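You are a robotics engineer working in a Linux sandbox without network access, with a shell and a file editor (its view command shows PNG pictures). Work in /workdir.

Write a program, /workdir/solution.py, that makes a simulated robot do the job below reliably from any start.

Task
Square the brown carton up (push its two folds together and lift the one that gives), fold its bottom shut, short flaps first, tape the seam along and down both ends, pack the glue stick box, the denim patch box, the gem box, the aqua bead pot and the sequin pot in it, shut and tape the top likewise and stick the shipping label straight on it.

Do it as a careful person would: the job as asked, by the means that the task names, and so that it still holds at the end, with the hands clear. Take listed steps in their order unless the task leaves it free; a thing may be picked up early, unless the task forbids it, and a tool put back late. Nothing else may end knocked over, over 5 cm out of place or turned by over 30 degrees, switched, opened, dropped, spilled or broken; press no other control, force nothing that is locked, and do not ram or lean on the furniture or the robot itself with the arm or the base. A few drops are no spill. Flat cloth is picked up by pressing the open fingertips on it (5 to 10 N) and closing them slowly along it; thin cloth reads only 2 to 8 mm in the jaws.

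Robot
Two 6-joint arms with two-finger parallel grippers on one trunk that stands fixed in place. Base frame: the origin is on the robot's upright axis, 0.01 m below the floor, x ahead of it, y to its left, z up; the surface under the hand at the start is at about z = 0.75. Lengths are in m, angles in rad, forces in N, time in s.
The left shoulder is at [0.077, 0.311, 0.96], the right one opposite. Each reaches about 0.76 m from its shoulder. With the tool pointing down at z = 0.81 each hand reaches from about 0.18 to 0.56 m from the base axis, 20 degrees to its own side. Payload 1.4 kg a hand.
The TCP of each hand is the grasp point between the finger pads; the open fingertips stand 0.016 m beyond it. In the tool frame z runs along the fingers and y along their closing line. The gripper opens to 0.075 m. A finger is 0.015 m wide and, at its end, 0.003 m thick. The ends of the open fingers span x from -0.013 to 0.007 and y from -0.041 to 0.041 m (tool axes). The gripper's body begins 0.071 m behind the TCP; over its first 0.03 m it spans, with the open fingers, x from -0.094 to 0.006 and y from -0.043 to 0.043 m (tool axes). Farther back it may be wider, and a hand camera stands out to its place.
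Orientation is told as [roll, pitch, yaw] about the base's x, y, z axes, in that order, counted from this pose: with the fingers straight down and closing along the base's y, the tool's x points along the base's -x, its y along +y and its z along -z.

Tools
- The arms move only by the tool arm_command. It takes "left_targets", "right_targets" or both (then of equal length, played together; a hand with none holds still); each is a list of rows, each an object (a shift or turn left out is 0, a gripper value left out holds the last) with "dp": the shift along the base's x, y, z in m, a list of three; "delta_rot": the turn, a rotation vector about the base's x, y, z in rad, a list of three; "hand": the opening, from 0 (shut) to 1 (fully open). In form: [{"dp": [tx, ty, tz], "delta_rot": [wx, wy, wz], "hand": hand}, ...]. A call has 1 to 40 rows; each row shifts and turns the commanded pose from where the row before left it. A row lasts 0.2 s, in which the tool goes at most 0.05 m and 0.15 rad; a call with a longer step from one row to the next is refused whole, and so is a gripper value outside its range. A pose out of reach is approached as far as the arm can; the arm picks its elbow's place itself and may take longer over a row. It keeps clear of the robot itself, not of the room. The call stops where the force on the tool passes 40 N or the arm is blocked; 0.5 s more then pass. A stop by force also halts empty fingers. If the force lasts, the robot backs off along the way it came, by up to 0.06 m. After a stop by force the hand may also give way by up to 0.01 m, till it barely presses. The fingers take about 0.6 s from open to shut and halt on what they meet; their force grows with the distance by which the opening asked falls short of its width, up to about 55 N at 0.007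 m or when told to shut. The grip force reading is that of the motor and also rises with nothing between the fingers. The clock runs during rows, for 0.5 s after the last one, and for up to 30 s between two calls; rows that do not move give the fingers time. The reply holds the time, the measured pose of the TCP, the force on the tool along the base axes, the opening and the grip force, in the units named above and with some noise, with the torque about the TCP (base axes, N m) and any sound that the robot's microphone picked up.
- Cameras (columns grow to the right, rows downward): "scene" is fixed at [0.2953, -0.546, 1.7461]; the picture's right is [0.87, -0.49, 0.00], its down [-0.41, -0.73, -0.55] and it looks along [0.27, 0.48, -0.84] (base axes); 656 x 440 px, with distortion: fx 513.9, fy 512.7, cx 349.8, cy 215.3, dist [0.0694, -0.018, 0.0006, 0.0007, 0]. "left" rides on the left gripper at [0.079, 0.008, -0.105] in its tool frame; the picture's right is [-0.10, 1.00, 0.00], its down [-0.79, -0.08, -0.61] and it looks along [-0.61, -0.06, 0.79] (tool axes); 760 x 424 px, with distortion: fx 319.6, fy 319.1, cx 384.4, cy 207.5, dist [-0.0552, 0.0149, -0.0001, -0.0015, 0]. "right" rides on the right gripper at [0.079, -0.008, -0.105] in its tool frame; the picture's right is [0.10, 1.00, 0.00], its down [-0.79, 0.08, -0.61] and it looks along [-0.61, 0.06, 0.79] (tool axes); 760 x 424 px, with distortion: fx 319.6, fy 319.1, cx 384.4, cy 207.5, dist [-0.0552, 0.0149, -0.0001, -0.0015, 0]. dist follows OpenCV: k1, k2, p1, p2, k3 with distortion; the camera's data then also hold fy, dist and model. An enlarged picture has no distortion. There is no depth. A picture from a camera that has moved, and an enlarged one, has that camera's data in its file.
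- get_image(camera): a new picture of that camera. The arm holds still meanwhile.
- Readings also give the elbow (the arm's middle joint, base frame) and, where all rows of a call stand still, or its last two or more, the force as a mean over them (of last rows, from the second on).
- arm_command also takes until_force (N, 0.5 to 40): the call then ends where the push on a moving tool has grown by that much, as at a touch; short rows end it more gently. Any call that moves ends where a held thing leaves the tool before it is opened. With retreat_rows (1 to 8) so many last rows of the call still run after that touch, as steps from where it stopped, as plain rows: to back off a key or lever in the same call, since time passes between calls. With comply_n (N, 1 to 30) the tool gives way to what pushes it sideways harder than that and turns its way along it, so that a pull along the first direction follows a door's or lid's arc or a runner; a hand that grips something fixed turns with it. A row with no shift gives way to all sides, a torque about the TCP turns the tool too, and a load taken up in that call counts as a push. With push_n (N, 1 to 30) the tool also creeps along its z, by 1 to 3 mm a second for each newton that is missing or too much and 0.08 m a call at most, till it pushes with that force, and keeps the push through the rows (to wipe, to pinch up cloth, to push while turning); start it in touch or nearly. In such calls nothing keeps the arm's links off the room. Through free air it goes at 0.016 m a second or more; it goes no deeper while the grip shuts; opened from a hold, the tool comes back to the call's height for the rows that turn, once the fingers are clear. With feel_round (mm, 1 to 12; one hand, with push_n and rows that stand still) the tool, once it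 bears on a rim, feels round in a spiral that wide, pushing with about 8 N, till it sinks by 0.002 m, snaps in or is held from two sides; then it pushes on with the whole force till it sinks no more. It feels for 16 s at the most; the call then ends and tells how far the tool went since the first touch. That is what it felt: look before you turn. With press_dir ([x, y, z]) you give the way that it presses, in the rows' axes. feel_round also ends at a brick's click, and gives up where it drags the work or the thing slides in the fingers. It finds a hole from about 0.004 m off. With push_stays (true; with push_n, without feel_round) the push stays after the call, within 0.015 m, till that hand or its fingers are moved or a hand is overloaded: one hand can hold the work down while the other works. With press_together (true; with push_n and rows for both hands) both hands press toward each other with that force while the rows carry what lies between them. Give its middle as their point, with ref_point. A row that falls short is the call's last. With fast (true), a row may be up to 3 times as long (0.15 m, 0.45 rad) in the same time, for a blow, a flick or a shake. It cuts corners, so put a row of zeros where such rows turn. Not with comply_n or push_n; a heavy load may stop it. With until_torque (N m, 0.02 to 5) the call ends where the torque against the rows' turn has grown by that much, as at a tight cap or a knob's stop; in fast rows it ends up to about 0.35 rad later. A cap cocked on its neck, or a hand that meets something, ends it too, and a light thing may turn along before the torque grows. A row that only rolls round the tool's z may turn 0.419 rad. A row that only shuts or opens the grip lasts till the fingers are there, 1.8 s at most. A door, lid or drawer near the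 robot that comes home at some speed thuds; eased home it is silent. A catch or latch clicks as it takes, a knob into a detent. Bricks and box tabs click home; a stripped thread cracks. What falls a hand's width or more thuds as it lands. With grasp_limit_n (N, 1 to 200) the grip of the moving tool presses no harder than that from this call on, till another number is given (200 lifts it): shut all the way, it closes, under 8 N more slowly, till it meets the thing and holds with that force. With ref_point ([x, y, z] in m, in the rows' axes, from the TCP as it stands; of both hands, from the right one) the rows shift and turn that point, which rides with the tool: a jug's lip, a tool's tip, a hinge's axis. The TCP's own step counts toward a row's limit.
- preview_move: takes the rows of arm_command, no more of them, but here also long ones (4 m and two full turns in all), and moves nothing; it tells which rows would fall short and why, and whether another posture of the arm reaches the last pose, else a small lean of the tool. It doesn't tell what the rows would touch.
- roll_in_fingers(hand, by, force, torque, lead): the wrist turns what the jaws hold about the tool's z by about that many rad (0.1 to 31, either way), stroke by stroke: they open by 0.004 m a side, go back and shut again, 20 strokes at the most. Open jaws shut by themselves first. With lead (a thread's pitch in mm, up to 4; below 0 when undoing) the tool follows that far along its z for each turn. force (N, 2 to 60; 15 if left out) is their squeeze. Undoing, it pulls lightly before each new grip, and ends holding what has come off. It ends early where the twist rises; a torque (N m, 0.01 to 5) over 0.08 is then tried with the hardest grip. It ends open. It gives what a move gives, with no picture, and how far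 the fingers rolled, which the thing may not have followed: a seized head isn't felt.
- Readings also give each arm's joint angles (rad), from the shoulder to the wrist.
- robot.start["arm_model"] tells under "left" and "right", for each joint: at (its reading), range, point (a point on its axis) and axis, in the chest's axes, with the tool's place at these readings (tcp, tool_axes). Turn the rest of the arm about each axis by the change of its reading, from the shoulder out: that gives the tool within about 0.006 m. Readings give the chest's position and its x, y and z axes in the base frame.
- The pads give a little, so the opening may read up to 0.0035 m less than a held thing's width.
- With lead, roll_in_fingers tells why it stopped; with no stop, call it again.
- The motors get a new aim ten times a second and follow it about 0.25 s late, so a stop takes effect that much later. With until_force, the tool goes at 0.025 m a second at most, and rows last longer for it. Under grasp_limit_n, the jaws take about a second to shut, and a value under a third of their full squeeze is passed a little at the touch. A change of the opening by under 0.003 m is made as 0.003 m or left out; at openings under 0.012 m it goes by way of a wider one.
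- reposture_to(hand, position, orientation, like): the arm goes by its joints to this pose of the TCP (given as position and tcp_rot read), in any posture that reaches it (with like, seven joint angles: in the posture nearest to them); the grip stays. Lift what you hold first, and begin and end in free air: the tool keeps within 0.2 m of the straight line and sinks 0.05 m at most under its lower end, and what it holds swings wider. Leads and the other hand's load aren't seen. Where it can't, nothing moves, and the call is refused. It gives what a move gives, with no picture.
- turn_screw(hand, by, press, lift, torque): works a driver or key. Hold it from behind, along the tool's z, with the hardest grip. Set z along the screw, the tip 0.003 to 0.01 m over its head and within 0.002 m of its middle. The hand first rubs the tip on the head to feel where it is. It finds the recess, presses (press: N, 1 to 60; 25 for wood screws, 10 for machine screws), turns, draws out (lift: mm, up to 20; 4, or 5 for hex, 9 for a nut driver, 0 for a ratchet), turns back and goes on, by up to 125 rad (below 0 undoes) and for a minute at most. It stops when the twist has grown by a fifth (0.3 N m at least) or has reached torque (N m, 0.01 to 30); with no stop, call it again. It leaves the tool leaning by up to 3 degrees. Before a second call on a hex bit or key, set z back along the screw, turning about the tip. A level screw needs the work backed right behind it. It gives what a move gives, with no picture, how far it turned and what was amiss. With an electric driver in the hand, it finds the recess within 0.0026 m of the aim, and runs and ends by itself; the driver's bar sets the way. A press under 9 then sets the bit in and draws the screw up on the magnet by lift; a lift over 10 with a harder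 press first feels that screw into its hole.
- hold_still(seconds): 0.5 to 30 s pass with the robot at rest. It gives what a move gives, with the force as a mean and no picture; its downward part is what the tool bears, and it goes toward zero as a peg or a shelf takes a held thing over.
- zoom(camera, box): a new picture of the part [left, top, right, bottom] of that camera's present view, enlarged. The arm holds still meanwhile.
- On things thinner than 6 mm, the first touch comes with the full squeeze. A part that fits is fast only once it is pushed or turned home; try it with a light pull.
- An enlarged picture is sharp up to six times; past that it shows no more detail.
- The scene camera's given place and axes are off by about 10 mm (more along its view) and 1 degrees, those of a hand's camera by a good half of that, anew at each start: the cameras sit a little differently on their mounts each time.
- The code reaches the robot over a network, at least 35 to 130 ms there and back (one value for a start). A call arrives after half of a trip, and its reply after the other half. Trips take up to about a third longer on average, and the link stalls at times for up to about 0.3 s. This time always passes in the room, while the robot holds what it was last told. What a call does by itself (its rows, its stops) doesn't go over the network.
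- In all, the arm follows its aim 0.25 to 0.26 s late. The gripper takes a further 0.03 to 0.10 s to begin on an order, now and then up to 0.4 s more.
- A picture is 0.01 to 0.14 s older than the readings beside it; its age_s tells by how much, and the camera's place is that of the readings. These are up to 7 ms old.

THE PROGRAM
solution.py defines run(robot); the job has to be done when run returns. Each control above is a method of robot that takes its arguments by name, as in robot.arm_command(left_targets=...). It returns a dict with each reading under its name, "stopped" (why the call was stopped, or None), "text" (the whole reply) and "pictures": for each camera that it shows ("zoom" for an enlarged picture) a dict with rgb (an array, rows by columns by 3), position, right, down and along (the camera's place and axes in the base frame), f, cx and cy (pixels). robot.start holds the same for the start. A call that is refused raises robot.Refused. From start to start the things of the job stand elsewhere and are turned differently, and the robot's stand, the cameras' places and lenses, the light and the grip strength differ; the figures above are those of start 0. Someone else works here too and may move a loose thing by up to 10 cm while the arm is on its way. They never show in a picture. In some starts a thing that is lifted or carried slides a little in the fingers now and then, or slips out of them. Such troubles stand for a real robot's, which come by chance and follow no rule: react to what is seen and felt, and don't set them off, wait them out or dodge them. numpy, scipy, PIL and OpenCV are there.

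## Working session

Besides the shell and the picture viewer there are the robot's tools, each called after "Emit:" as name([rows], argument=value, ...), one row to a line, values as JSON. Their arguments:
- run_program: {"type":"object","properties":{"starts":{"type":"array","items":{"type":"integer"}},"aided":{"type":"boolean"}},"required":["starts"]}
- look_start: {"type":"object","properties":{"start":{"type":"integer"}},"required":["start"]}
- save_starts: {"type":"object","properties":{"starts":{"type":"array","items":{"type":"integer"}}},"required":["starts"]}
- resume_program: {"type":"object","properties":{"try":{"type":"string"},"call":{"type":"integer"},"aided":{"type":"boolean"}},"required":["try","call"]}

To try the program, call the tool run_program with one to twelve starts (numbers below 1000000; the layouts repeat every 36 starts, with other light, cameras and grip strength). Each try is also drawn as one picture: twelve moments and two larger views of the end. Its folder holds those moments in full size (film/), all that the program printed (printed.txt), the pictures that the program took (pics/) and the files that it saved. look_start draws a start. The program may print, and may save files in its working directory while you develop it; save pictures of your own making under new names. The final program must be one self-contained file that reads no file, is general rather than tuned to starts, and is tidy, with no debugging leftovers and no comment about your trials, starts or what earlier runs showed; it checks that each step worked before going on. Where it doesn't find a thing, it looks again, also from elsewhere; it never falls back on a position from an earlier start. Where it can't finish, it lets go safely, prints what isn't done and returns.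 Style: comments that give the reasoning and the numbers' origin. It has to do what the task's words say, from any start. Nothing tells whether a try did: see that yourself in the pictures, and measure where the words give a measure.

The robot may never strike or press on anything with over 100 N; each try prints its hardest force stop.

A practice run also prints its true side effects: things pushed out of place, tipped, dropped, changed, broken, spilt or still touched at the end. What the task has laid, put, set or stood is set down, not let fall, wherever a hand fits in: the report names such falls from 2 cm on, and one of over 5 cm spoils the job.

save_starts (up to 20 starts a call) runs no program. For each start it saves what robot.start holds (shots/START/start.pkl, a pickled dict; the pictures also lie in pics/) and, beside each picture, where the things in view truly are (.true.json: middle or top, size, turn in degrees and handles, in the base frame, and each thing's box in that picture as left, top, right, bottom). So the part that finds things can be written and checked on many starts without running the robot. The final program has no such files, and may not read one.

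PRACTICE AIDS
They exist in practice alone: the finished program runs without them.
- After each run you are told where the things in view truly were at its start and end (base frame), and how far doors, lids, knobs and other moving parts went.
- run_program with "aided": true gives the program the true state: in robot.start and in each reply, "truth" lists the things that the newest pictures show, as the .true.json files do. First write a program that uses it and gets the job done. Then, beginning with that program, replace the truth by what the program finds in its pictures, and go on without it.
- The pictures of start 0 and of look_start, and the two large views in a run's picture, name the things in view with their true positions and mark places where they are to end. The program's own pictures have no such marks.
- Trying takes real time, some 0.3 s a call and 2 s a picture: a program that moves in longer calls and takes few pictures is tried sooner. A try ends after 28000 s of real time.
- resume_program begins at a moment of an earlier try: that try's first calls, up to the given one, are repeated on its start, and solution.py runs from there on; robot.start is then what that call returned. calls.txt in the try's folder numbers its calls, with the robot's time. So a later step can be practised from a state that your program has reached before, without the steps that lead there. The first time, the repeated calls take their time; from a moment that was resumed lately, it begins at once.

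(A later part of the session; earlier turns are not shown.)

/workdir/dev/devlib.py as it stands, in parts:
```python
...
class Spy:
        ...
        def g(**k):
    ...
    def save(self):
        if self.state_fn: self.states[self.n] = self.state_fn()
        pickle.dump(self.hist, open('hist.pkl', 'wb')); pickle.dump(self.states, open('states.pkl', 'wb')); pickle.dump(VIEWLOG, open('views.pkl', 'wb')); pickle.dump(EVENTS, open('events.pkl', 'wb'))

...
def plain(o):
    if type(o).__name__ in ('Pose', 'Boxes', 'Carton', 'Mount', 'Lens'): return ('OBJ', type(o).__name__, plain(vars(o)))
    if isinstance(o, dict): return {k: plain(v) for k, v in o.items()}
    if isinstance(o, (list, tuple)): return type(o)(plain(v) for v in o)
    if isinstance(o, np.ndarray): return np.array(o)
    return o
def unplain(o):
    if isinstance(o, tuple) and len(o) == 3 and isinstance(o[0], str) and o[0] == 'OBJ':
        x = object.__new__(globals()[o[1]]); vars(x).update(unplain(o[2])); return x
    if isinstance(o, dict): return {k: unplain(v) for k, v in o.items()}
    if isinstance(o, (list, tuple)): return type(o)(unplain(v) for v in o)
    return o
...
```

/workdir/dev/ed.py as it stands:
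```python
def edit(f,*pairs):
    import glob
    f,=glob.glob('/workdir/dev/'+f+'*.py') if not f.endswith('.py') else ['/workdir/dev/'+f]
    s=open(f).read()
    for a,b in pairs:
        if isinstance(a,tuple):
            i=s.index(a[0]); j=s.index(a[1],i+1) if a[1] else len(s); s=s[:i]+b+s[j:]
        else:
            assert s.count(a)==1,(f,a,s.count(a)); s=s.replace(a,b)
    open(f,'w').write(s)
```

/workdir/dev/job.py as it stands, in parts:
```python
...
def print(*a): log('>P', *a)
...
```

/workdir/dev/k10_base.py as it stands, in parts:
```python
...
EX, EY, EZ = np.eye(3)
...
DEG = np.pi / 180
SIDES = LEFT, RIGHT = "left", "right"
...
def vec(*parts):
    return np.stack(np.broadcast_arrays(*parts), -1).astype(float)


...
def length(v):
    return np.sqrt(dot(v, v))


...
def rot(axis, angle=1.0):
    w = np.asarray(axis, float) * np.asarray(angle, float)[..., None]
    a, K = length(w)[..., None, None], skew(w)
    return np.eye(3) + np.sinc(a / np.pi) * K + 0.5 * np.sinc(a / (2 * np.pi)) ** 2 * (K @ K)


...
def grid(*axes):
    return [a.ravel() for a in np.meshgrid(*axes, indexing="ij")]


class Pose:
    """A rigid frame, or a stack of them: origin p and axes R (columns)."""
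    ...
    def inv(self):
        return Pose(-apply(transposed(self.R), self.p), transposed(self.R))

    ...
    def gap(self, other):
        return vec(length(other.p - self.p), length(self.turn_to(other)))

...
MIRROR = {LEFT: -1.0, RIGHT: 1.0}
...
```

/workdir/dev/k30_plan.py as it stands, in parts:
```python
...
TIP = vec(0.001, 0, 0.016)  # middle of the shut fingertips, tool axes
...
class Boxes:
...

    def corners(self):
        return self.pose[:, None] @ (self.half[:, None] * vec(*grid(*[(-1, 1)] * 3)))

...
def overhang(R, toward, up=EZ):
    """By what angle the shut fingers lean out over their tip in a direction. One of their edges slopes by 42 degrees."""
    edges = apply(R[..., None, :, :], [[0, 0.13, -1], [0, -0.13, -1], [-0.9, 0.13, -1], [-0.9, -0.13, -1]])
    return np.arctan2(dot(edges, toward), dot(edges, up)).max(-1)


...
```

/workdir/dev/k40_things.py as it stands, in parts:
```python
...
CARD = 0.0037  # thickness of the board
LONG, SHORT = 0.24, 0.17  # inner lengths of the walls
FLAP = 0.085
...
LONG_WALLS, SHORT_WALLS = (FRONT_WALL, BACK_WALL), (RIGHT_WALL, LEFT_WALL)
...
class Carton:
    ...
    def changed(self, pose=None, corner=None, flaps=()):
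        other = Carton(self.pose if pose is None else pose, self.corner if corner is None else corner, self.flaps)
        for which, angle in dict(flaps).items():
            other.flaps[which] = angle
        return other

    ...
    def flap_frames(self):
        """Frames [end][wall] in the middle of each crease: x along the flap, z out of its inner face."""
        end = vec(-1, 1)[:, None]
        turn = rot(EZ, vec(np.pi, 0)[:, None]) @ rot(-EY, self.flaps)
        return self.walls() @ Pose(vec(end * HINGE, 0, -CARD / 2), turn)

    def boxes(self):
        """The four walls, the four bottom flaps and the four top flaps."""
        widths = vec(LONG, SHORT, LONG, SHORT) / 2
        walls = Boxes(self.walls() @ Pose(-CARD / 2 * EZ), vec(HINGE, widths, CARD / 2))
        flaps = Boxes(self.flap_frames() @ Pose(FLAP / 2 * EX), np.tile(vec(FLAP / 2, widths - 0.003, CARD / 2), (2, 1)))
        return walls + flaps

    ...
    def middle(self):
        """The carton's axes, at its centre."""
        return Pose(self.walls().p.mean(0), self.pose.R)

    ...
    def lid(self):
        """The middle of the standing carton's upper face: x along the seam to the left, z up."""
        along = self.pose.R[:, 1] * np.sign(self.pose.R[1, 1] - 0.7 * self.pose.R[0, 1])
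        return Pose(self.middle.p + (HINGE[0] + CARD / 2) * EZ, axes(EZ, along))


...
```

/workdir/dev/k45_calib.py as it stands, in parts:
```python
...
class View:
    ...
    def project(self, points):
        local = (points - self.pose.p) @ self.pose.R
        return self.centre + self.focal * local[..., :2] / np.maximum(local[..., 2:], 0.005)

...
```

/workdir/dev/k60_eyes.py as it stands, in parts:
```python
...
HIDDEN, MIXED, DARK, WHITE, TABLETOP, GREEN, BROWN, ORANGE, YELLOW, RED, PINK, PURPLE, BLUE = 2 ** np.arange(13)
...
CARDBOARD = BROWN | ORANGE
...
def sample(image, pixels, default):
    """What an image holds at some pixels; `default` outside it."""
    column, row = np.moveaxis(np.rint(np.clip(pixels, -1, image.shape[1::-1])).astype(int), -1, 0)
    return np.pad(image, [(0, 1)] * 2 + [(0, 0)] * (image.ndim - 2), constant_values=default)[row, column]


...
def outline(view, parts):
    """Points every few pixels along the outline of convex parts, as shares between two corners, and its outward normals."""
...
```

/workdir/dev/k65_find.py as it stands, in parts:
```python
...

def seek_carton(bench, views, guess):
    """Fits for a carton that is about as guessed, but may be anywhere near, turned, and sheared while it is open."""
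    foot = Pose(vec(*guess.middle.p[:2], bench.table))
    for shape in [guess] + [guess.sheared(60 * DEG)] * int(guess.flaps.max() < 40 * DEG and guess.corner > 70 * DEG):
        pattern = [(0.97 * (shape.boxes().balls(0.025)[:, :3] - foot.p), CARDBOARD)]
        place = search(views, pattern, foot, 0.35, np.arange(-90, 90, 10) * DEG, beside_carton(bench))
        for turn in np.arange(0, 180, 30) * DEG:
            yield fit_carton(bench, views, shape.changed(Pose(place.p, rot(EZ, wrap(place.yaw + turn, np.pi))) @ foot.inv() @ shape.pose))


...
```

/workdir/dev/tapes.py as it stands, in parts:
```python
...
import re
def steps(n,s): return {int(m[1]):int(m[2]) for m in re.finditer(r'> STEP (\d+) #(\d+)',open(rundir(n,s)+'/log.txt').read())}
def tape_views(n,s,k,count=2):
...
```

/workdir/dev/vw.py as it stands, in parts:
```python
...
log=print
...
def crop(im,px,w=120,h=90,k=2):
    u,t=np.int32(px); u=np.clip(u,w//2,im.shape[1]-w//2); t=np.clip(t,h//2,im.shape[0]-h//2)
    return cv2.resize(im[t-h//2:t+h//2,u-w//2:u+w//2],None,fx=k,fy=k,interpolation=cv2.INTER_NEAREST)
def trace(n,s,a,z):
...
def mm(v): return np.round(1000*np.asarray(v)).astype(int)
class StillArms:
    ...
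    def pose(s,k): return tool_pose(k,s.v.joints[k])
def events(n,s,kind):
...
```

View /workdir/dev/m.png

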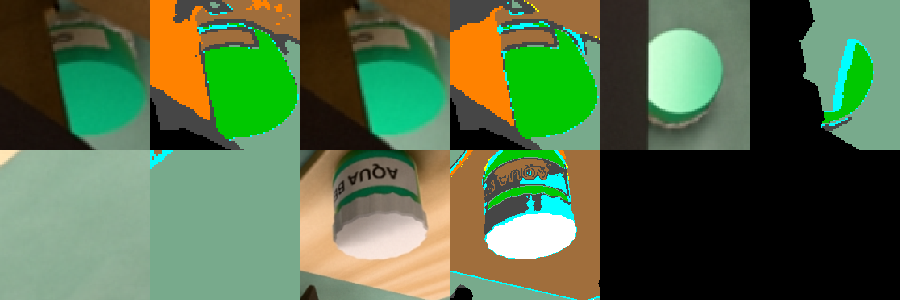

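```bash
cd /workdir; grep -H -E "no longer in|left the tool" runs/0[5-6]*/log.txt | sed -E 's/runs\///; s/\/log.txt//; s/ arm_.*w([0-9.]+).*!!/ w\1/' | cut -c1-110; for r in 064 065 066; do echo $r $(ls -d runs/${r}_* | wc -l) $(grep -l "STEP 8" runs/${r}_*/log.txt | wc -l); done; dev/Q 66 9 96 103 | sed -E 's/ [CI]\[[^!]*//' | cut -c1-200;  dev/Q 66 19 99 106 | sed -E 's/ [CI]\[[^!]*//' | cut -c1-200
```

```text
061_start2:#184 w0.0 stopped in row 13 (right hand): the held thing left the tool; the commanded pose is now t
065_start0:#621 w22.4 stopped in row 5 (left hand): the held thing left the tool; the commanded pose is now th
065_start7:#765 w0.0 stopped in row 4 (left hand): the held thing left the tool; the commanded pose is now the
066_start22:#613 w17.5 heard: thud / stopped in row 9 (left hand): the held thing left the tool; the commanded
066_start22:>P While packing: the aqua bead pot is no longer in the left hand.
066_start28:#550 w27.7 heard: thud / stopped in row 9 (left hand): the held thing left the tool; the commanded
066_start28:>P While packing: the aqua bead pot is no longer in the left hand.
064 6 1
065 9 6
066 12 5
#99 | L[.46 .175 .738] e[-4 0 0] F[-1 2 5] | R[.303 -.239 .742] e[-6 0 4] F[0 -1 10]
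#100 | L[.461 .175 .738] e[-3 0 0] F[-1 5 7] | R[.302 -.24 .743] e[-14 -21 4] F[-9 -14 12]
#101 | L[.462 .178 .737] e[-2 3 -1] F[7 24 8] | R[.311 -.228 .743] e[-6 -10 4] F[-8 -23 -2]
#102 | L[.467 .186 .737] e[3 11 -1] F[2 2 0] | R[.306 -.234 .744] e[-10 -16 5] F[0 -2 0]!! stopped in row 6 (right hand): the arm was blocked (hand on something outsi
>P While squaring the carton up: a move was cut short (stopped in row 6 (right hand): the arm was blocked (hand on something outside); the commanded pose is now the measured one).
#103 | L[.46 .175 .738] e[1 2 0] F[1 2 0]
#100 | L[.431 .194 .77 ] e[-1 0 -3] F[0 -1 4] | R[.586 -.214 .769] e[-2 4 -3] F[1 1 4]
#101 | R[.587 -.213 .769] e[-1 5 -3] F[4 2 2]
#102 | L[.427 .195 .769] e[-5 1 -4] F[-2 0 -2] | R[.588 -.222 .769] e[0 -4 -3] F[2 0 -1]
#103 | L[.435 .194 .774] e[3 0 1] F[0 0 -4] | R[.586 -.224 .768] e[-2 -6 -4] F[0 0 -3]
#104 | L[.44 .192 .761] e[8 -3 4] F[1 0 4] | R[.587 -.223 .755] e[-1 -5 -2] F[0 0 3]
#105 | L[.437 .191 .761] e[0 12 3] F[-14 18 4] | R[.588 -.221 .755] e[6 -18 -2] F[16 -9 0]
#106 | L[.427 .187 .764] e[-11 8 -1] F[-1 10 -5] | R[.587 -.209 .768] e[5 -6 3] F[11 -8 -4]
```

```bash
cd /workdir; cat > /tmp/a.py <<'E'
exec(open('/workdir/dev/vw.py').read())
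import sys
def show(s,a,z):
    print('==',s)
    for h,c,P in trace(66,s,a,z):
        if h['call']!='arm_command': continue
        m=c.middle; o=[]
        for k in SIDES:
            t=P[k]@TIP; aim=Pose(*h['aim'][k])@TIP; f=h['push'][k][:3]
            o.append(f"{k[0]} on{mm(m.inv()@t)[:2]} z{mm(t[2]-c.pose.p[2]+CARD)} e{mm(m.R.T@(t-aim))} p{length(f):.0f}")
        if min(length((P[k].p-m.p)[2:]) for k in SIDES)<0.05: print(h['n'],mm(m.p)[:2],round(np.arctan2(m.R[1,0],m.R[0,0])/DEG),'c',round(c.corner/DEG),*o)
show(30,98,117); show(30,125,150); show(1,98,120)
E
python3 /tmp/a.py | sed -E 's/ +/ /g; s/\[ /[/g' | cut -c1-150; grep -E '^> #' runs/066_start30/log.txt | head -8 | cut -c1-130;  grep -E '^>' runs/066_start1/log.txt | sed -n 4,16p | cut -c1-130
```

```text
== 30
99 [391 -140] 31 c 2 l on[0 225] z14 e[0 2 -2] p0 r on[-7 -220] z11 e[-4 1 -5] p0
100 [391 -140] 31 c 2 l on[0 224] z14 e[0 1 -2] p0 r on[-3 -221] z13 e[-1 0 -3] p0
101 [391 -139] 31 c 2 l on[-1 226] z-3 e[0 4 0] p0 r on[-3 -222] z-4 e[0 0 -1] p0
102 [389 -136] 31 c 2 l on[-1 222] z-2 e[0 20 0] p8 r on[-1 -216] z0 e[1 -7 3] p8
103 [398 -150] 32 c 2 l on[0 216] z2 e[-3 -3 -1] p8 r on[4 -179] z3 e[10 14 -1] p8
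104 [397 -151] 32 c 2 l on[0 216] z2 e[-5 -3 -1] p8 r on[3 -179] z2 e[9 13 -1] p8
105 [397 -151] 32 c 2 l on[-1 216] z2 e[-5 -3 0] p8 r on[-1 -186] z2 e[5 6 -1] p8
106 [403 -145] 29 c 2 l on[-2 216] z0 e[-15 -15 -2] p8 r on[-53 -168] z5 e[21 3 2] p8
107 [406 -143] 27 c 2 l on[5 211] z8 e[-1 -20 3] p8 r on[-63 -171] z6 e[10 2 1] p8
108 [406 -143] 27 c 2 l on[12 210] z8 e[7 -20 4] p8 r on[-76 -174] z6 e[-3 0 1] p8
109 [417 -134] 23 c 2 l on[13 212] z6 e[-16 -7 1] p8 r on[-101 -164] z8 e[16 2 3] p8
110 [422 -131] 21 c 2 l on[15 212] z6 e[-1 -6 0] p8 r on[-106 -168] z9 e[12 3 3] p8
111 [423 -130] 20 c 2 l on[17 212] z6 e[4 -6 -1] p8 r on[-112 -173] z10 e[5 -1 3] p8
112 [445 -118] 14 c 2 l on[17 214] z5 e[-27 19 -2] p8 r on[-122 -173] z11 e[11 4 4] p8
113 [453 -114] 11 c 2 l on[19 214] z5 e[-8 20 -2] p8 r on[-125 -181] z10 e[9 4 3] p8
114 [454 -114] 11 c 2 l on[19 215] z6 e[-7 21 -1] p8 r on[-129 -185] z10 e[5 0 4] p8
115 [461 -111] 9 c 2 l on[21 212] z5 e[9 19 -2] p0 r on[-166 -211] z4 e[-32 -19 -2] p0
== 30
137 [461 -111] 9 c 2 l on[-2 223] z13 e[-2 0 -3] p0 r on[-8 -223] z10 e[-6 0 -6] p0
138 [461 -111] 9 c 2 l on[-4 224] z10 e[-3 1 -6] p0 r on[0 -223] z15 e[1 0 -1] p0
139 [461 -111] 9 c 2 l on[-1 222] z14 e[0 -1 -2] p0 r on[-1 -223] z15 e[1 0 -1] p0
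140 [461 -111] 9 c 2 l on[-2 223] z-1 e[-2 0 -1] p0 r on[-2 -224] z0 e[0 -1 0] p0
141 [460 -112] 10 c 2 l on[3 210] z0 e[-1 3 3] p8 r on[14 -189] z4 e[18 17 6] p8
142 [455 -114] 11 c 2 l on[4 210] z1 e[-12 1 -3] p8 r on[25 -166] z3 e[28 39 -3] p8
143 [457 -113] 11 c 2 l on[3 210] z3 e[-9 2 4] p8 r on[14 -174] z-3 e[18 31 -3] p8
144 [462 -111] 9 c 2 l on[3 210] z1 e[3 3 -2] p8 r on[-12 -214] z0 e[-9 -8 -3] p8
145 [455 -114] 11 c 2 l on[5 209] z2 e[12 -19 3] p8 r on[-61 -171] z1 e[13 10 1] p8
146 [450 -116] 13 c 2 l on[5 207] z3 e[2 -21 3] p8 r on[-70 -173] z1 e[4 5 0] p8
147 [450 -116] 13 c 2 l on[5 211] z9 e[3 -18 1] p8 r on[-72 -180] z10 e[1 -2 2] p8
148 [451 -115] 11 c 2 l on[4 199] z16 e[3 -24 7] p8 r on[-95 -165] z17 e[20 9 8] p8
149 [451 -115] 11 c 2 l on[2 215] z12 e[1 -8 3] p8 r on[-107 -171] z14 e[9 3 5] p8
150 [449 -115] 11 c 2 l on[0 225] z3 e[-4 2 -2] p8 r on[-113 -173] z5 e[2 1 0] p8
== 1
103 [394 -21] 24 c 2 l on[-1 221] z14 e[-1 1 -2] p0 r on[-6 -223] z13 e[-3 1 -3] p0
104 [394 -21] 23 c 2 l on[-1 221] z13 e[-1 0 -3] p0 r on[-3 -224] z14 e[0 0 -2] p0
105 [394 -21] 23 c 2 l on[0 221] z13 e[0 1 -3] p0 r on[-3 -224] z14 e[0 0 -2] p0
106 [394 -21] 24 c 2 l on[0 220] z17 e[-1 0 1] p0 r on[-3 -224] z14 e[0 0 -2] p0
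107 [394 -21] 24 c 2 l on[-1 221] z3 e[-1 1 1] p0 r on[-1 -224] z2 e[3 -1 1] p0
108 [393 -18] 24 c 2 l on[-1 222] z4 e[-2 20 3] p8 r on[-3 -224] z2 e[1 -14 1] p8
109 [388 -15] 24 c 2 l on[-1 216] z9 e[-6 20 0] p8 r on[-3 -219] z6 e[-1 -4 -3] p8
110 [388 -16] 24 c 2 l on[-1 218] z8 e[-8 20 1] p8 r on[-3 -219] z9 e[-1 -5 1] p8
111 [388 -17] 24 c 2 l on[-1 219] z8 e[-7 20 1] p8 r on[-3 -220] z9 e[-2 -6 1] p8
112 [374 -11] 12 c 2 l on[-3 216] z9 e[-3 15 1] p8 r on[-1 -218] z6 e[-12 -8 -2] p8
113 [378 -11] 13 c 2 l on[-4 217] z9 e[-5 14 1] p8 r on[-2 -218] z9 e[-3 -9 1] p8
114 [379 -11] 14 c 2 l on[-3 218] z9 e[-6 14 1] p8 r on[-2 -218] z9 e[-1 -10 1] p8
115 [377 -18] 0 c 2 l on[-4 215] z8 e[-1 11 -1] p8 r on[0 -218] z8 e[-15 -11 -1] p8
116 [377 -18] 1 c 2 l on[-4 216] z9 e[-2 12 0] p8 r on[-1 -218] z9 e[-14 -11 0] p8
117 [381 -18] 3 c 2 l on[-2 216] z9 e[-4 11 0] p8 r on[-1 -219] z8 e[-4 -12 0] p8
118 [384 -35] 0 c 2 l on[9 216] z8 e[-31 16 -2] p8 r on[1 -218] z9 e[9 -9 0] p8
119 [415 20] -10 c 2 l on[15 84] z13 e[31 -59 3] p8 r on[-5 -216] z8 e[-13 52 -1] p8
120 [419 27] -8 c 2 l on[9 73] z13 e[23 -64 4] p8 r on[2 -212] z12 e[6 63 3] p8
> #129 C (0.461,-0.111,9) upNone c2 0,0,0,0 -0,0,-0,0 | moved d[61  9  0] r21 c-0 f-0@6 | seen d[-1  0 -1] r0 c-1 f-7@1  
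> #169 C (0.456,-0.112,9) upNone c2 0,-0,0,0 -0,-0,-1,0 | moved d[56  8 -9] r21 c0 f7@1 | seen d[-2  1  0] r0 c0 f7@5  
> #183 C (0.456,-0.112,9) upNone c2 0,-0,0,0 1,7,0,0 | moved d[ 2 -1  0] r0 c-0 f-3@0 | seen d[-1  1 -1] r0 c-0 f4@0  
> #183 has_moved carton
> #197 C (0.456,-0.112,9) upNone c2 0,-0,0,0 1,8,-1,0 | moved d[ 1 -1  1] r0 c0 f-4@0 | seen d[-1  2 -1] r0 c-1 f-8@1  
> #197 has_moved carton
> #234 C (0.465,-0.111,8) upNone c2 0,-0,0,0 -0,9,-1,0 | moved d[ 65   9 -10] r20 c1 f8@1 | seen d[-2  0 -4] r0 c-3 f-6@2  
> #274 C (0.477,-0.108,5) upNone c2 0,0,0,0 -0,10,-1,0 | moved d[77 12 -4] r17 c3 f6@2 | seen d[-2  0 -2] r0 c0 f5@0  
> STEP 2 #94 t=157
> #134 C (0.420,0.031,-7) upNone c2 0,-0,0,0 0,-0,0,0 | moved d[20 71  0] r0 c0 f0@6 | seen d[-1 -3  0] r0 c-0 f5@1  
> #175 C (0.416,0.082,-4) upNone c2 0,-0,0,0 0,-0,0,0 | moved d[ 16 122  -5] r3 c0 f-5@1 | seen d[-2 -2  2] r0 c-2 f-5@2  
> slide the carton 7.0
> #217 C (0.410,0.042,-4) upNone c2 0,-0,0,0 0,-0,0,0 | moved d[10 82  1] r3 c2 f5@2 | seen d[-2 -3  0] r0 c-1 f3@0  
> #255 C (0.405,-0.040,-9) upNone c2 0,-0,0,0 0,-0,0,0 | moved d[5 0 0] r2 c1 f-3@0 | seen d[-3 -3  2] r0 c-0 f10@2  
> #291 C (0.411,0.017,-9) upNone c83 0,-0,0,0 1,-0,0,0 | moved d[ 1  6 -3] r0 c-7 f-10@2 | seen d[-2 -5  2] r0 c-2 f11@2  
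> STEP 3 #291 t=503
> slide the carton 4.3
> #305 C (0.411,0.017,-9) upNone c83 -2,-0,0,0 1,-0,0,0 | moved d[ 2  5 -2] r0 c2 f-11@2 | seen d[-3 -5  2] r0 c-2 f12@2  
> #305 has_moved carton
> slide the carton 4.2
> #319 C (0.411,0.017,-9) upNone c83 -6,-0,0,0 1,-0,0,0 | moved d[ 3  5 -2] r0 c2 f-12@2 | seen d[-3 -4  2] r0 c-2 f15@2 BAD 
```

```bash
cd /workdir; cat > /tmp/a.py <<'E'
exec(open('/workdir/dev/vw.py').read())
np.set_printoptions(precision=2,suppress=True,linewidth=200)
for s,ns in ((30,(102,103,106,112)),(1,(109,118)),(7,range(100,112,5)),(11,range(100,112,5))):
  for h,c,P in trace(66,s,98,120):
    if h['n'] in ns:
        m=c.middle; print(s,h['n'],[(k[0],'over',round(float(overhang(P[k].R,MIRROR[k]*m.R[:,1]*np.sign(m.R[1,1]))),2),'z',m.R.T@P[k].R[:,2],'y',m.R.T@P[k].R[:,1]) for k in SIDES])
        if s==30: print('   ',[(t['name'][13:],t.get('tilt'),t.get('foot_top_z')) for t in h['truth'] if 'brown carton' in t['name'] and 'flap' not in t['name']])
E
python3 /tmp/a.py | sed -E 's/ +/ /g; s/\[ /[/g; s/array//g' | cut -c1-250; grep -E '^> (slide|square)' runs/066_start30/log.txt | head -3
```

```text
30 102 [('l', 'over', 0.54, 'z', ([0.01, 0.03, -1. ]), 'y', ([0.49, -0.87, -0.02])), ('r', 'over', 1.14, 'z', ([0.09, -0.86, -0.5 ]), 'y', ([0.33, 0.5 , -0.8 ]))]
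 [('', 2, [0.741, 0.753]), ('inside', None, None), ('left wall', None, None), ('back wall', None, None)]
30 103 [('l', 'over', 0.44, 'z', ([-0.01, -0.05, -1. ]), 'y', ([0.45, -0.89, 0.04])), ('r', 'over', 1.09, 'z', ([0.11, -0.84, -0.53]), 'y', ([0.32, 0.54, -0.78]))]
 [('', 2, [0.742, 0.756]), ('inside', None, None), ('back wall', None, None), ('left wall', None, None)]
30 106 [('l', 'over', 0.41, 'z', ([-0.05, -0.1 , -0.99]), 'y', ([0.5 , -0.86, 0.06])), ('r', 'over', 1.09, 'z', ([0.19, -0.83, -0.53]), 'y', ([0.37, 0.56, -0.75]))]
 [('', 2, [0.742, 0.755]), ('inside', None, None), ('back wall', None, None), ('left wall', None, None)]
30 112 [('l', 'over', 0.69, 'z', ([-0.09, 0.06, -0.99]), 'y', ([0.72, -0.68, -0.11])), ('r', 'over', 1.08, 'z', ([0.36, -0.77, -0.53]), 'y', ([0.19, 0.62, -0.76]))]
 [('', 1, [0.741, 0.749]), ('inside', None, None), ('left wall', None, None), ('back wall', None, None)]
1 109 [('l', 'over', 0.79, 'z', ([-0.02, 0.07, -1. ]), 'y', ([0.92, -0.39, -0.04])), ('r', 'over', 0.74, 'z', ([-0. , -0.01, -1. ]), 'y', ([-0.99, 0.17, 0. ]))]
1 118 [('l', 'over', 0.82, 'z', ([-0.1 , 0.08, -0.99]), 'y', ([1. , 0.01, -0.1 ])), ('r', 'over', 0.76, 'z', ([0.04, -0.03, -1. ]), 'y', ([-0.97, -0.25, -0.03]))]
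7 100 [('l', 'over', 0.14, 'z', ([0.01, 0. , -1. ]), 'y', ([0.01, -1. , -0. ])), ('r', 'over', 0.93, 'z', ([0.35, -0.34, -0.87]), 'y', ([-0.63, 0.6 , -0.49]))]
7 105 [('l', 'over', 0.13, 'z', ([0.01, 0. , -1. ]), 'y', ([0., -1., -0.])), ('r', 'over', 0.92, 'z', ([0.35, -0.34, -0.87]), 'y', ([-0.62, 0.61, -0.49]))]
7 110 [('l', 'over', 0.17, 'z', ([0.04, 0.03, -1. ]), 'y', ([0.01, -1. , -0.03])), ('r', 'over', 0.92, 'z', ([0.37, -0.36, -0.86]), 'y', ([-0.62, 0.59, -0.52]))]
11 100 [('l', 'over', -0.35, 'z', ([0.11, -0.51, -0.85]), 'y', ([0.08, 0.86, -0.5 ])), ('r', 'over', 0.15, 'z', ([0.16, -0.02, -0.99]), 'y', ([0.11, 0.99, -0.01]))]
11 105 [('l', 'over', -0.33, 'z', ([0.1 , -0.49, -0.87]), 'y', ([0.08, 0.87, -0.48])), ('r', 'over', 0.18, 'z', ([0.2 , -0.05, -0.98]), 'y', ([0.11, 0.99, -0.03]))]
11 110 [('l', 'over', -0.38, 'z', ([0.14, -0.52, -0.84]), 'y', ([0.07, 0.85, -0.52])), ('r', 'over', 0.25, 'z', ([0.19, -0.12, -0.98]), 'y', ([0.09, 0.99, -0.1 ]))]
> slide the carton 3.7
> slide the carton 3.2
> slide the carton 3.1
```

```bash
cd /workdir; for s in 0 4 3; do echo == $s; awk '/^> STEP/{st=$3} (st==3||st==8||(st==7&&/BAD/)) && /^>/' runs/066_start$s/log.txt | sed -E 's/ +/ /g; s/\[ /[/g; s/0\.([0-9])/.\1/g' | cut -c1-135; done
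```

```text
== 0
> STEP 3 #129 t=260
> #140 C (.492,-.119,15) upNone c91 -3,0,0,-0 -4,-1,0,1 | moved d[-2 -1 0] r0 c1 f-4@2 | seen d[1 1 0] r0 c-0 f7@2 
> #140 has_moved carton
> #156 C (.445,-.078,47) up0 c86 0,0,1,-0 -7,-1,-0,1 | moved d[5 2 1] r4 c-5 f-6@2 | seen d[7 2 -1] r2 c-2 f-5@3 
> #176 C (.446,-.076,47) up0 c87 -0,23,0,-0 -7,-1,-0,1 | moved d[-6 -1 1] r2 c1 f-7@1 | seen d[5 0 -1] r1 c-1 f-4@3 
> #195 C (.452,-.081,48) up0 c87 -0,23,0,22 -7,-1,-0,1 | moved d[1 -4 2] r0 c0 f-8@3 | seen d[5 0 -2] r0 c-1 f3@1 
> fold the short flaps 3.6
> #219 C (.454,-.079,47) up0 c88 -2,65,-1,46 -7,-1,-0,1 | moved d[-3 1 1] r1 c2 f39@1 | seen d[9 3 -1] r2 c-2 f-37@1 BAD 
> #243 C (.451,-.077,47) up0 c88 -1,86,-1,100 -7,-1,-0,1 | moved d[-3 2 1] r0 c-2 f15@3 | seen d[4 1 -1] r0 c0 f-15@3 BAD 
> STEP 8 #664 t=1236
> fold the short flaps 3.0
>P While folding the short top flaps: a move was cut short (out of reach).
> #698 C (.418,.004,38) up1 c89 90,90,90,90 0,81,-2,68 | moved d[14 30 0] r22 c-1 f107@5 | seen d[3 0 0] r0 c-0 f-94@7 BAD 
> #722 C (.417,.005,38) up1 c89 90,90,90,90 0,83,-1,71 | moved d[-1 1 1] r0 c-1 f-14@7 | seen d[2 0 -1] r0 c0 f14@7 
== 4
> STEP 3 #137 t=268
> #153 C (.444,-.114,38) up0 c89 0,0,1,-0 -2,-1,-2,0 | moved d[4 6 1] r0 c-2 f-3@7 | seen d[5 1 -1] r1 c-3 f-5@3 
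> #171 C (.444,-.110,37) up0 c88 -0,23,1,-0 -2,-1,-2,0 | moved d[-5 3 1] r2 c2 f-7@1 | seen d[2 2 -1] r1 c-3 f3@7 
> #183 C (.444,-.110,37) up0 c88 -0,23,1,-0 -2,-1,-2,0 | moved d[-2 -2 1] r1 c3 f-3@7 | seen d[0 3 -1] r2 c-4 f-3@0 
> #183 has_moved carton
> #195 C (.444,-.110,37) up0 c88 -0,23,1,-0 -2,-1,-2,0 | moved d[0 -3 1] r2 c4 f3@0 | seen d[1 2 -1] r1 c-3 f3@7 
> #195 has_moved carton
> #213 C (.450,-.114,37) up0 c88 -2,23,1,22 -0,-1,-2,0 | moved d[5 -6 1] r2 c2 f-8@3 | seen d[2 1 -1] r1 c-1 f3@7 
> #237 C (.425,-.088,34) up0 c88 -1,88,1,77 -2,-1,-2,0 | moved d[-27 25 1] r4 c-2 f-8@3 | seen d[0 2 -1] r2 c-3 f-67@1 BAD 
== 3
> STEP 3 #128 t=268
> #145 C (.434,-.094,44) up0 c89 0,0,-1,-0 -1,0,-1,2 | moved d[-6 -14 1] r1 c-3 f-4@3 | seen d[4 -1 -1] r1 c1 f2@2 
> #157 C (.434,-.094,44) up0 c89 0,0,-1,-0 -1,0,-1,2 | moved d[-4 1 1] r1 c-1 f-2@2 | seen d[6 1 -1] r1 c-1 f-3@1 
> #157 has_moved carton
> #169 C (.434,-.094,44) up0 c89 0,0,-1,-0 -1,0,-1,2 | moved d[-6 -1 1] r1 c1 f3@1 | seen d[6 0 -1] r1 c-1 f-1@1 
> #169 has_moved carton
> #186 C (.436,-.095,45) up0 c89 0,22,-1,-0 -1,-0,-1,2 | moved d[-3 -1 1] r1 c1 f-8@1 | seen d[4 1 -1] r1 c-1 f-1@2 
> #205 C (.432,-.096,47) up0 c86 0,22,-2,23 -1,-0,-1,2 | moved d[-8 -2 1] r1 c-1 f-7@3 | seen d[4 -1 -1] r0 c-0 f2@3 
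> #229 C (.414,-.080,47) up0 c88 -2,80,-2,86 -1,-0,-1,2 | moved d[-22 17 1] r0 c-2 f-5@1 | seen d[6 -2 -1] r0 c-1 f5@1 
> #594 C (.399,-.051,50) up1 c91 90,90,90,90 1,-62,-1,-24 | moved d[-28 3 1] r8 c-0 f-38@5 | seen d[4 0 -1] r1 c-0 f38@5 BAD 
> STEP 8 #597 t=1171
> #616 C (.398,-.040,49) up1 c91 90,90,90,90 1,-62,-1,-22 | moved d[-1 11 1] r2 c0 f2@7 | seen d[3 1 -1] r1 c0 f2@5 
> #616 has_moved carton
> #633 C (.418,-.039,49) up1 c91 90,90,90,90 1,-61,-1,-18 | moved d[17 -1 1] r1 c-0 f5@7 | seen d[2 2 -1] r0 c-0 f3@5 
> #633 has_moved carton
> #659 C (.478,-.084,53) up1 c91 90,90,90,90 2,-5,-1,-24 | moved d[57 -47 1] r4 c1 f-109@7 | seen d[3 0 -1] r1 c0 f-51@5 BAD 
>P While folding the short top flaps: a move was cut short (out of reach).
> #687 C (.476,-.087,54) up1 c91 90,90,90,90 -8,-5,-7,-24 | moved d[-2 -2 1] r1 c0 f1@6 | seen d[2 -2 -1] r1 c-1 f3@6 
> fold the short flaps 3.0
> #703 C (.477,-.080,56) up1 c91 90,90,90,90 -8,-5,-7,-18 | moved d[-1 8 1] r4 c1 f5@7 | seen d[2 0 -1] r1 c-1 f4@6 
> #703 has_moved carton
> #727 C (.468,-.074,56) up1 c91 90,90,90,90 -8,81,-7,78 | moved d[-11 6 1] r1 c1 f-8@7 | seen d[2 -2 -1] r1 c-1 f8@7 
```

```bash
cd /workdir; sed -n 18,29p dev/job.py | cut -c1-250; sed -n 30,36p dev/vw.py | cut -c1-200; sed -n '/^def silhouette/,/^def agreement/p' dev/k60_eyes.py | cut -c1-170;  sed -n '/^def sample/,/^$/p' dev/k60_eyes.py | cut -c1-170
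```

```text
    return f"({m[0]:.3f},{m[1]:.3f},{c.lid.yaw / DEG - 90:.0f}) up{c.up} c{c.corner / DEG:.0f} " + ' '.join(','.join(f'{a / DEG:.0f}' for a in e) for e in c.flaps)
_find_carton, _has_moved, _locate, _check_gun = find_carton, has_moved, locate, check_gun_in_hand
def find_carton(b, *g):
    n0, exp, err, views = len(VIEWLOG), b.carton, None, []
    try: views = _find_carton(b, *g)
    except Failed as e: err = e
    t = truth_carton(b, n0, exp)
    EVENTS.append(dict(kind='carton', n=b.robot.n, views=(n0, len(VIEWLOG)), exp=plain(exp), guesses=plain(g), got=plain(b.carton), truth=plain(t), step=b.step, state=b.robot.state_fn()))
    if t is not None:
        text, bad = differ(b.carton, t)
        log(f'> #{b.robot.n} C', show(t), '| moved', differ(t, exp)[0], '| seen', text, 'BAD' * int(bad), err or '')
        if SUBST and (bad or err):
def draw(v,boxes,col=(255,0,255),im=None,k=1):
    im=v.rgb.copy() if im is None else im
    for c in v.project(boxes.corners()):
        for i in range(8):
            for j in (1,2,4):
                if not i&j and np.abs(c[[i,i|j]]).max()<5000: cv2.line(im,*[tuple(np.int32(((c[m]+.5)*k-.5)*16)) for m in (i,i|j)],col,1,cv2.LINE_AA,4)
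    return im
def silhouette(view, parts):
    """The pixels that convex parts cover, each given by its corners."""
    mask = np.zeros(view.rgb.shape[:2], np.uint8)
    for corners in parts:
        ahead = (corners - view.pose.p) @ view.pose.R[:, 2] - 0.02
        i, j = grid(np.flatnonzero(ahead > 0), np.flatnonzero(ahead <= 0))
        cut = corners[i] + (corners[j] - corners[i]) * (ahead[i] / (ahead[i] - ahead[j]))[:, None]
        if ahead.max() > 0:
            cv2.fillConvexPoly(mask, cv2.convexHull(np.int32(8 * view.project(np.vstack([corners[ahead > 0], cut])))), 1, shift=3)
    return mask > 0


def name_colours(view, gain):
    """Give each pixel one of the COLOURS, or HIDDEN where it shows one of the arms."""
    hue, view.saturation, value = cv2.split(cv2.cvtColor(cv2.GaussianBlur(np.float32(view.rgb * gain / 255), (3, 3), 0.6), cv2.COLOR_RGB2HSV))
    view.colours = np.where(value < 0.15, DARK, MIXED)
    for colour, (h0, h1, s0, s1, v0, v1) in COLOURS.items():
        view.colours[((hue - h0) % 360 <= h1 - h0) & (view.saturation >= s0) & (view.saturation <= s1) & (value >= v0) & (value <= v1)] = colour
    own, other = [np.column_stack(arm_balls(side, view.joints[side], view.openings[side])) for side in (view.side, OTHER[view.side])]
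    balls, around = np.vstack([own[:2 * len(FINGER_BALLS) + 4], other]), unit(vec(*grid(*[(-1, 0, 1)] * 3)))
    view.colours[silhouette(view, balls[:, None, :3] + 1.25 * balls[:, None, 3:] * around)] = HIDDEN


def colours_beside(view, others):
    """A view's colours, with the boxes `others` blanked out."""
    return np.where(silhouette(view, Boxes(others.pose, others.half + 0.004).corners()), HIDDEN, view.colours)


def agreement(views, colours, points, wanted):
def sample(image, pixels, default):
    """What an image holds at some pixels; `default` outside it."""
    column, row = np.moveaxis(np.rint(np.clip(pixels, -1, image.shape[1::-1])).astype(int), -1, 0)
    return np.pad(image, [(0, 1)] * 2 + [(0, 0)] * (image.ndim - 2), constant_values=default)[row, column]
```

```bash
cd /workdir; cat > /tmp/a.py <<'E'
exec(open('/workdir/dev/vw.py').read())
rows=[]
for s,n in ((4,237),(0,219),(0,722),(3,727)):
    for e,load in events(66,s,'carton'):
        if e['n']==n:
            b,V=load(); t=e['truth']
            rows.append(np.vstack([crop(np.uint8(255*(v.rgb/255)**0.7),v.project(t.lid.p),270,270,1) for v in V[:2]]))
save(np.hstack(rows))
E
python3 /tmp/a.py
```

```text
(no output)
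```

View /workdir/dev/m.png

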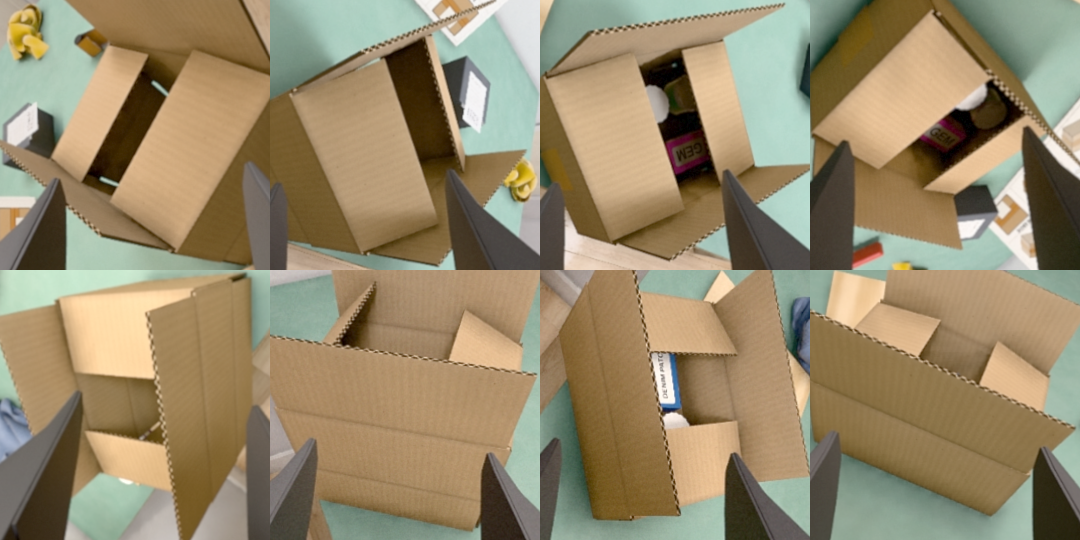

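```bash
cd /workdir; cat > /tmp/cache.py <<'E'
exec(open('/workdir/dev/vw.py').read())
import sys,re
os.makedirs('/tmp/ev',exist_ok=True)
n=int(sys.argv[1])
for f in sorted(glob.glob(f'runs/0{n}_*/events.pkl')):
    s=int(re.findall(r'start(\d+)',f)[0]); k7=0
    for e,load in events(n,s,'carton'):
        t=e['truth']
        if t is None or t.up is None or e['step'] not in (3,4,7,8,9) or e['exp'].up!=t.up: continue
        if e['step']==7:
            k7+=1
            if k7 not in (2,5) and abs(e['got'].flaps-t.flaps).max()<0.2: continue
        b,V=load()
        for v in V: v.saturation=None; v.colours=np.int16(v.colours)
        st={k:v for k,v in vars(b).items() if k in('table','places','edge','held','off','clutter')}
        pickle.dump((plain({k:e[k] for k in('exp','guesses','got','truth','step')}),plain(st),[plain(vars(v)) for v in V[:2]]),open(f'/tmp/ev/{n}_{s}_{e["n"]}.pkl','wb'))
E
(python3 /tmp/cache.py 66 & python3 /tmp/cache.py 65; wait) 2>&1 | tail -5; ls /tmp/ev | wc -l; du -sh /tmp/ev; grep -n -A12 "^class View" dev/k*.py | cut -c1-190
```

```text
226
698M	/tmp/ev
dev/k45_calib.py:10:class View:
dev/k45_calib.py-11-    """An undistorted picture, with the camera's true pose and both arms' joint angles and openings at the time."""
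dev/k45_calib.py-12-
dev/k45_calib.py-13-    def __init__(self, picture, side, joints, openings, mount):
dev/k45_calib.py-14-        self.focal, self.centre = vec(picture["f"], picture.get("fy", picture["f"])), vec(picture["cx"], picture["cy"])
dev/k45_calib.py-15-        matrix = np.vstack([np.c_[np.diag(self.focal), self.centre], EZ])
dev/k45_calib.py-16-        self.rgb = cv2.undistort(np.asarray(picture["rgb"], np.uint8), matrix, np.array(picture.get("dist", [0] * 5), float))
dev/k45_calib.py-17-        self.side, self.joints, self.openings, self.pose = side, joints, openings, tool_pose(side, joints[side]) @ mount
dev/k45_calib.py-18-
dev/k45_calib.py-19-    def project(self, points):
dev/k45_calib.py-20-        local = (points - self.pose.p) @ self.pose.R
dev/k45_calib.py-21-        return self.centre + self.focal * local[..., :2] / np.maximum(local[..., 2:], 0.005)
dev/k45_calib.py-22-
```

```bash
cd /workdir; cat > /tmp/e.py <<'E'
exec(open('/workdir/dev/ed.py').read())
edit('k30',("    def corners(self):\n",'''    def hide(self, eye, points):
        """Which points lie behind one of the boxes, taken as thin sheets."""
        near, far = self.pose.inv() @ eye, self.pose.inv() @ points[..., None, :]
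        share = near[:, 2:] / (near[:, 2:] - far[..., 2:])
        return ((np.abs(share - 0.5) < 0.5) & (np.abs(near + share * (far - near)) < self.half)).all(-1).any(-1)

    def corners(self):
'''))
edit('k65',("def seek_carton(",'''def measure_flaps(views, carton):
    """The carton with its upper flaps where their free edges show most contrast; folded in, they are no part of its outline."""
    end, angles = carton.up, np.arange(-80, 126, 2) * DEG
    for wall in (*SHORT_WALLS, *LONG_WALLS, *SHORT_WALLS):
        half = (LONG if wall in LONG_WALLS else SHORT) / 2 - 0.003
        rim = np.vstack([vec(FLAP, half * np.linspace(-0.85, 0.85, 20), 0), vec(*grid(np.linspace(0.03, FLAP - 0.008, 7), (-half, half)), 0)])
        out = 0.006 * np.where(rim[:, :1] == FLAP, EX, np.sign(rim) * EY)
        frames = carton.flap_frames()[end, wall] @ Pose(R=rot(-EY, angles - carton.flaps[end, wall]))
        points, others, score = frames[:, None, None] @ np.array([rim - out, rim + out]), carton.boxes()[np.arange(12) != 4 + 4 * end + wall], 0
        for view in views:
            pixels = view.project(points)
            shade = np.log(sample(cv2.blur(view.rgb, (3, 3)), pixels, 0) + 15.0)
            colours = sample(view.colours, pixels, HIDDEN)
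            contrast = np.minimum(np.abs(shade[:, 0] - shade[:, 1]).max(-1) / 0.3, 1) * (colours[:, 0] & (CARDBOARD | MIXED) > 0)
            in_sight = (colours != HIDDEN).all(1) & ~others.hide(view.pose.p, points[:, 0])
            score += (in_sight * np.clip(length(pixels[:, 0] - pixels[:, 1]) / 4 - 0.5, 0, 1) * (contrast - 0.4)).sum(1)
        score = ndimage.gaussian_filter1d(score, 1.5) - 3 * np.minimum(np.abs(angles - carton.flaps[end, wall]), 1)
        carton = carton.changed(flaps={(end, wall): angles[score.argmax()]})
    return carton


def seek_carton('''))
E
python3 /tmp/e.py; grep -n "MIXED\|^CARDBOARD" dev/k60_eyes.py | head -4 | cut -c1-200; cat > /tmp/mf.py <<'E'
exec(open('/workdir/dev/vw.py').read())
def cases(pat='*'):
    for f in sorted(glob.glob(f'/tmp/ev/{pat}.pkl')):
        e,st,VV=pickle.load(open(f,'rb')); e=unplain(e); V=[]
        for d in VV:
            v=object.__new__(View); vars(v).update(unplain(d)); V.append(v)
        b=object.__new__(Bench); vars(b).update(unplain(st)); b.held={}
        yield os.path.basename(f)[:-4],e,b,V
E
cat > /tmp/a.py <<'E'
exec(open('/tmp/mf.py').read())
R=[]
for name,e,b,V in cases():
    t=e['truth']; g=e['got']; u=t.up
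    if g.up!=u or (g.middle.gap(t.middle)>(0.02,0.2)).any(): continue
    m=measure_flaps(V,g); d=(m.flaps[u]-t.flaps[u])/DEG; d0=(g.flaps[u]-t.flaps[u])/DEG
    R.append((t.flaps[u]/DEG,d,d0))
    if abs(d).max()>12: print(name,np.int32(t.flaps[u]/DEG),np.int32(d),np.int32(d0))
R=np.array(R)
for w,lo,hi in ((SHORT_WALLS,-90,-10),(SHORT_WALLS,-10,10),(SHORT_WALLS,10,60),(SHORT_WALLS,60,130),(LONG_WALLS,-90,20),(LONG_WALLS,20,90)):
    T,D,D0=[R[:,i][:,w].ravel() for i in range(3)]; k=(T>lo)&(T<=hi)
    print(w,lo,hi,k.sum(),np.round(np.percentile(D[k],(2,16,50,84,98))),np.round(np.percentile(D0[k],(2,16,50,84,98))))
E
python3 /tmp/a.py
```

```text
7:HIDDEN, MIXED, DARK, WHITE, TABLETOP, GREEN, BROWN, ORANGE, YELLOW, RED, PINK, PURPLE, BLUE = 2 ** np.arange(13)
13:CARDBOARD = BROWN | ORANGE
18:    return ~(colours | MIXED | HIDDEN)
52:    view.colours = np.where(value < 0.15, DARK, MIXED)
65_12_689 [53 88 53 88] [  0 -11   0 -13] [ 1 -6  0 -7]
65_16_273 [53 88 53 87] [  16 -106    0  -11] [ 0 -8  0 -6]
65_16_708 [53 87 53 87] [  0  -9   0 -15] [ 0 -4  0 -3]
65_28_503 [53 88 53 91] [ -1 -20  -1  -1] [  0  -3   0 -10]
65_2_302 [53 88 53 89] [ 18  -6  -1 -13] [ 1 -5 -1 -6]
65_31_296 [53 88 53 88] [  0 -14  -1  -2] [-1 -7  0 -6]
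65_31_705 [53 87 53 87] [   0  -15    0 -143] [ 0 -1 -1 -8]
65_7_339 [53 89 53 87] [  0 -15   0 -13] [ 0 -5  2 -6]
65_7_744 [  0 -23   0 -16] [-2  5 91 -1] [-3  4 -2  3]
65_7_852 [  0 -31   1 -21] [92  0  0  0] [ 0 -1  2 -1]
66_0_321 [53 88 53 99] [  0 -12  -1   0] [-2 -2  0 -1]
66_11_334 [53 88 53 88] [18 -8  0 -4] [ 1 -2  0  6]
66_14_314 [53 88 53 88] [ 0 13  0 13] [ 0 -7 -3 -3]
66_22_299 [53 89 53 88] [ 0 -9 16 -8] [-1 -6  0 -5]
66_28_311 [53 88 53 90] [ -1  13  -1 -16] [ 0 -9 -1 -9]
66_28_794 [53 88 53 88] [ 0 11 -1 16] [ 0 -6  0  7]
66_4_342 [53 87 53 87] [ -1   0  -1 -13] [ 0 -2  0 -6]
66_7_437 [53 87 53 87] [-1 14 -1 12] [ 0 -5  0 -9]
66_7_857 [53 87 53 87] [  0 -11  -1  12] [ 0 -6  0 -4]
(1, 3) -90 -10 117 [-3. -1.  0.  2.  4.] [-2. -1.  0.  2.  3.]
(1, 3) -10 10 93 [-2. -0.  1.  3.  8.] [-13.  -2.  -0.   1.   6.]
(1, 3) 10 60 82 [-1. -1.  1.  2.  4.] [-5. -1.  1.  2.  3.]
(1, 3) 60 130 160 [-16.  -8.  -1.   1.  13.] [-37.  -7.  -1.   7.  13.]
(0, 2) -90 20 402 [-3. -1.  1.  2.  4.] [-4. -1.  0.  2.  4.]
(0, 2) 20 90 50 [-1. -1.  1.  1. 19.] [-3. -1. -0.  1.  2.]
```

```bash
cd /workdir; cat > /tmp/e.py <<'E'
exec(open('/workdir/dev/ed.py').read())
edit('k65',(('def measure_flaps(','        frames = carton.flap_frames()[end, wall] @ Pose(R=rot'),'''def measure_short_flaps(views, carton):
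    """The open carton with its upper short flaps where their free edges show most contrast; folded in, they are no part of its outline."""
    end, angles, half = carton.up, np.arange(-80, 126, 2) * DEG, SHORT / 2 - 0.003
    rim = np.vstack([vec(FLAP, half * np.linspace(-0.85, 0.85, 20), 0), vec(*grid(np.linspace(0.03, FLAP - 0.008, 7), (-half, half)), 0)])
    out = 0.006 * np.where(rim[:, :1] == FLAP, EX, np.sign(rim) * EY)
    for wall in 2 * SHORT_WALLS:
'''))
E
python3 /tmp/e.py; sed -n '/^def measure_short/,/^def seek/p' dev/k65_find.py | sed -n 5,9p | cut -c1-120; cat > /tmp/a.py <<'E'
exec(open('/tmp/mf.py').read())
R=[]
for name,e,b,V in cases():
    t=e['truth']; g=e['got']; u=t.up
    if g.up!=u or (g.middle.gap(t.middle)>(0.02,0.2)).any() or g.flaps[u,LONG_WALLS].max()>25*DEG: continue
    m=measure_short_flaps(V,g); d=(m.flaps[u]-t.flaps[u])/DEG; d0=(g.flaps[u]-t.flaps[u])/DEG
    R.append((t.flaps[u]/DEG,d,d0))
    if abs(d[1::2]).max()>6: print(name,np.int32(t.flaps[u]/DEG),np.int32(d),np.int32(d0),mm(g.middle.p-t.middle.p))
R=np.array(R)
for w,lo,hi in ((SHORT_WALLS,-90,-10),(SHORT_WALLS,-10,10),(SHORT_WALLS,10,60),(SHORT_WALLS,60,130)):
    T,D,D0=[R[:,i][:,w].ravel() for i in range(3)]; k=(T>lo)&(T<=hi)
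    print(w,lo,hi,k.sum(),np.round(np.percentile(D[k],(2,16,50,84,98))),np.round(np.percentile(D0[k],(2,16,50,84,98))))
print(np.sort(np.int32(T[k])))
E
python3 /tmp/a.py
```

```text
    out = 0.006 * np.where(rim[:, :1] == FLAP, EX, np.sign(rim) * EY)
    for wall in 2 * SHORT_WALLS:
        frames = carton.flap_frames()[end, wall] @ Pose(R=rot(-EY, angles - carton.flaps[end, wall]))
        points, others, score = frames[:, None, None] @ np.array([rim - out, rim + out]), carton.boxes()[np.arange(12) !
        for view in views:
65_16_160 [ 0 21 -1  0] [ 0  2  1 10] [0 0 1 5] [ 3  0 -1]
65_22_167 [ 0 21 -1  0] [0 0 0 8] [0 0 0 0] [ 3  1 -1]
66_0_219 [-1 64 -1 46] [-3  1  5 10] [ -3 -36   5  -7] [ 9  3 -1]
66_1_365 [0 0 1 0] [-3 12  3 -2] [-3  7  3 -1] [ 7 -4 -1]
66_1_376 [0 0 1 0] [-2  8  2 -2] [-2  5  2  0] [ 6 -2 -1]
66_1_387 [0 0 1 0] [-3  8  2 -2] [-3  6  2 -1] [ 7 -3 -1]
66_3_594 [  1 -62   0 -24] [ 0  6  1 -1] [ 0 37  1  0] [ 4  0 -1]
66_4_153 [0 0 1 0] [-1  8  0  0] [-1  0  0 -4] [ 5  1 -1]
66_7_278 [0 0 1 0] [-2  8  0  0] [-2  2  0 -1] [ 4 -1 -1]
(1, 3) -90 -10 117 [-3. -1.  0.  2.  4.] [-2. -1.  0.  2.  3.]
(1, 3) -10 10 93 [-2. -0.  1.  3.  8.] [-13.  -2.  -0.   1.   6.]
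(1, 3) 10 60 82 [-1. -0.  1.  2.  4.] [-5. -1.  1.  2.  3.]
(1, 3) 60 130 110 [-4. -2. -1.  1.  2.] [-62.  -5.   3.   8.  14.]
[ 64  67  70  70  70  70  70  70  70  70  71  71  71  71  73  75  75  75  75  76  76  76  76  76  76  76  76  77  77  77  77  77  77  78  79  79  79  79  79  80  80  80  80  80  80  80  80  80  80
  80  80  80  80  81  81  81  82  82  82  82  83  84  85  85  85  85  85  85  85  85  86  86  86  86  86  86  86  86  86  86  87  87  87  87  87  87  87  87  87  87  87  87  88  88  88  89  90  90
  90  93  94  95  95  96  97  97  98  98  98 100]
```

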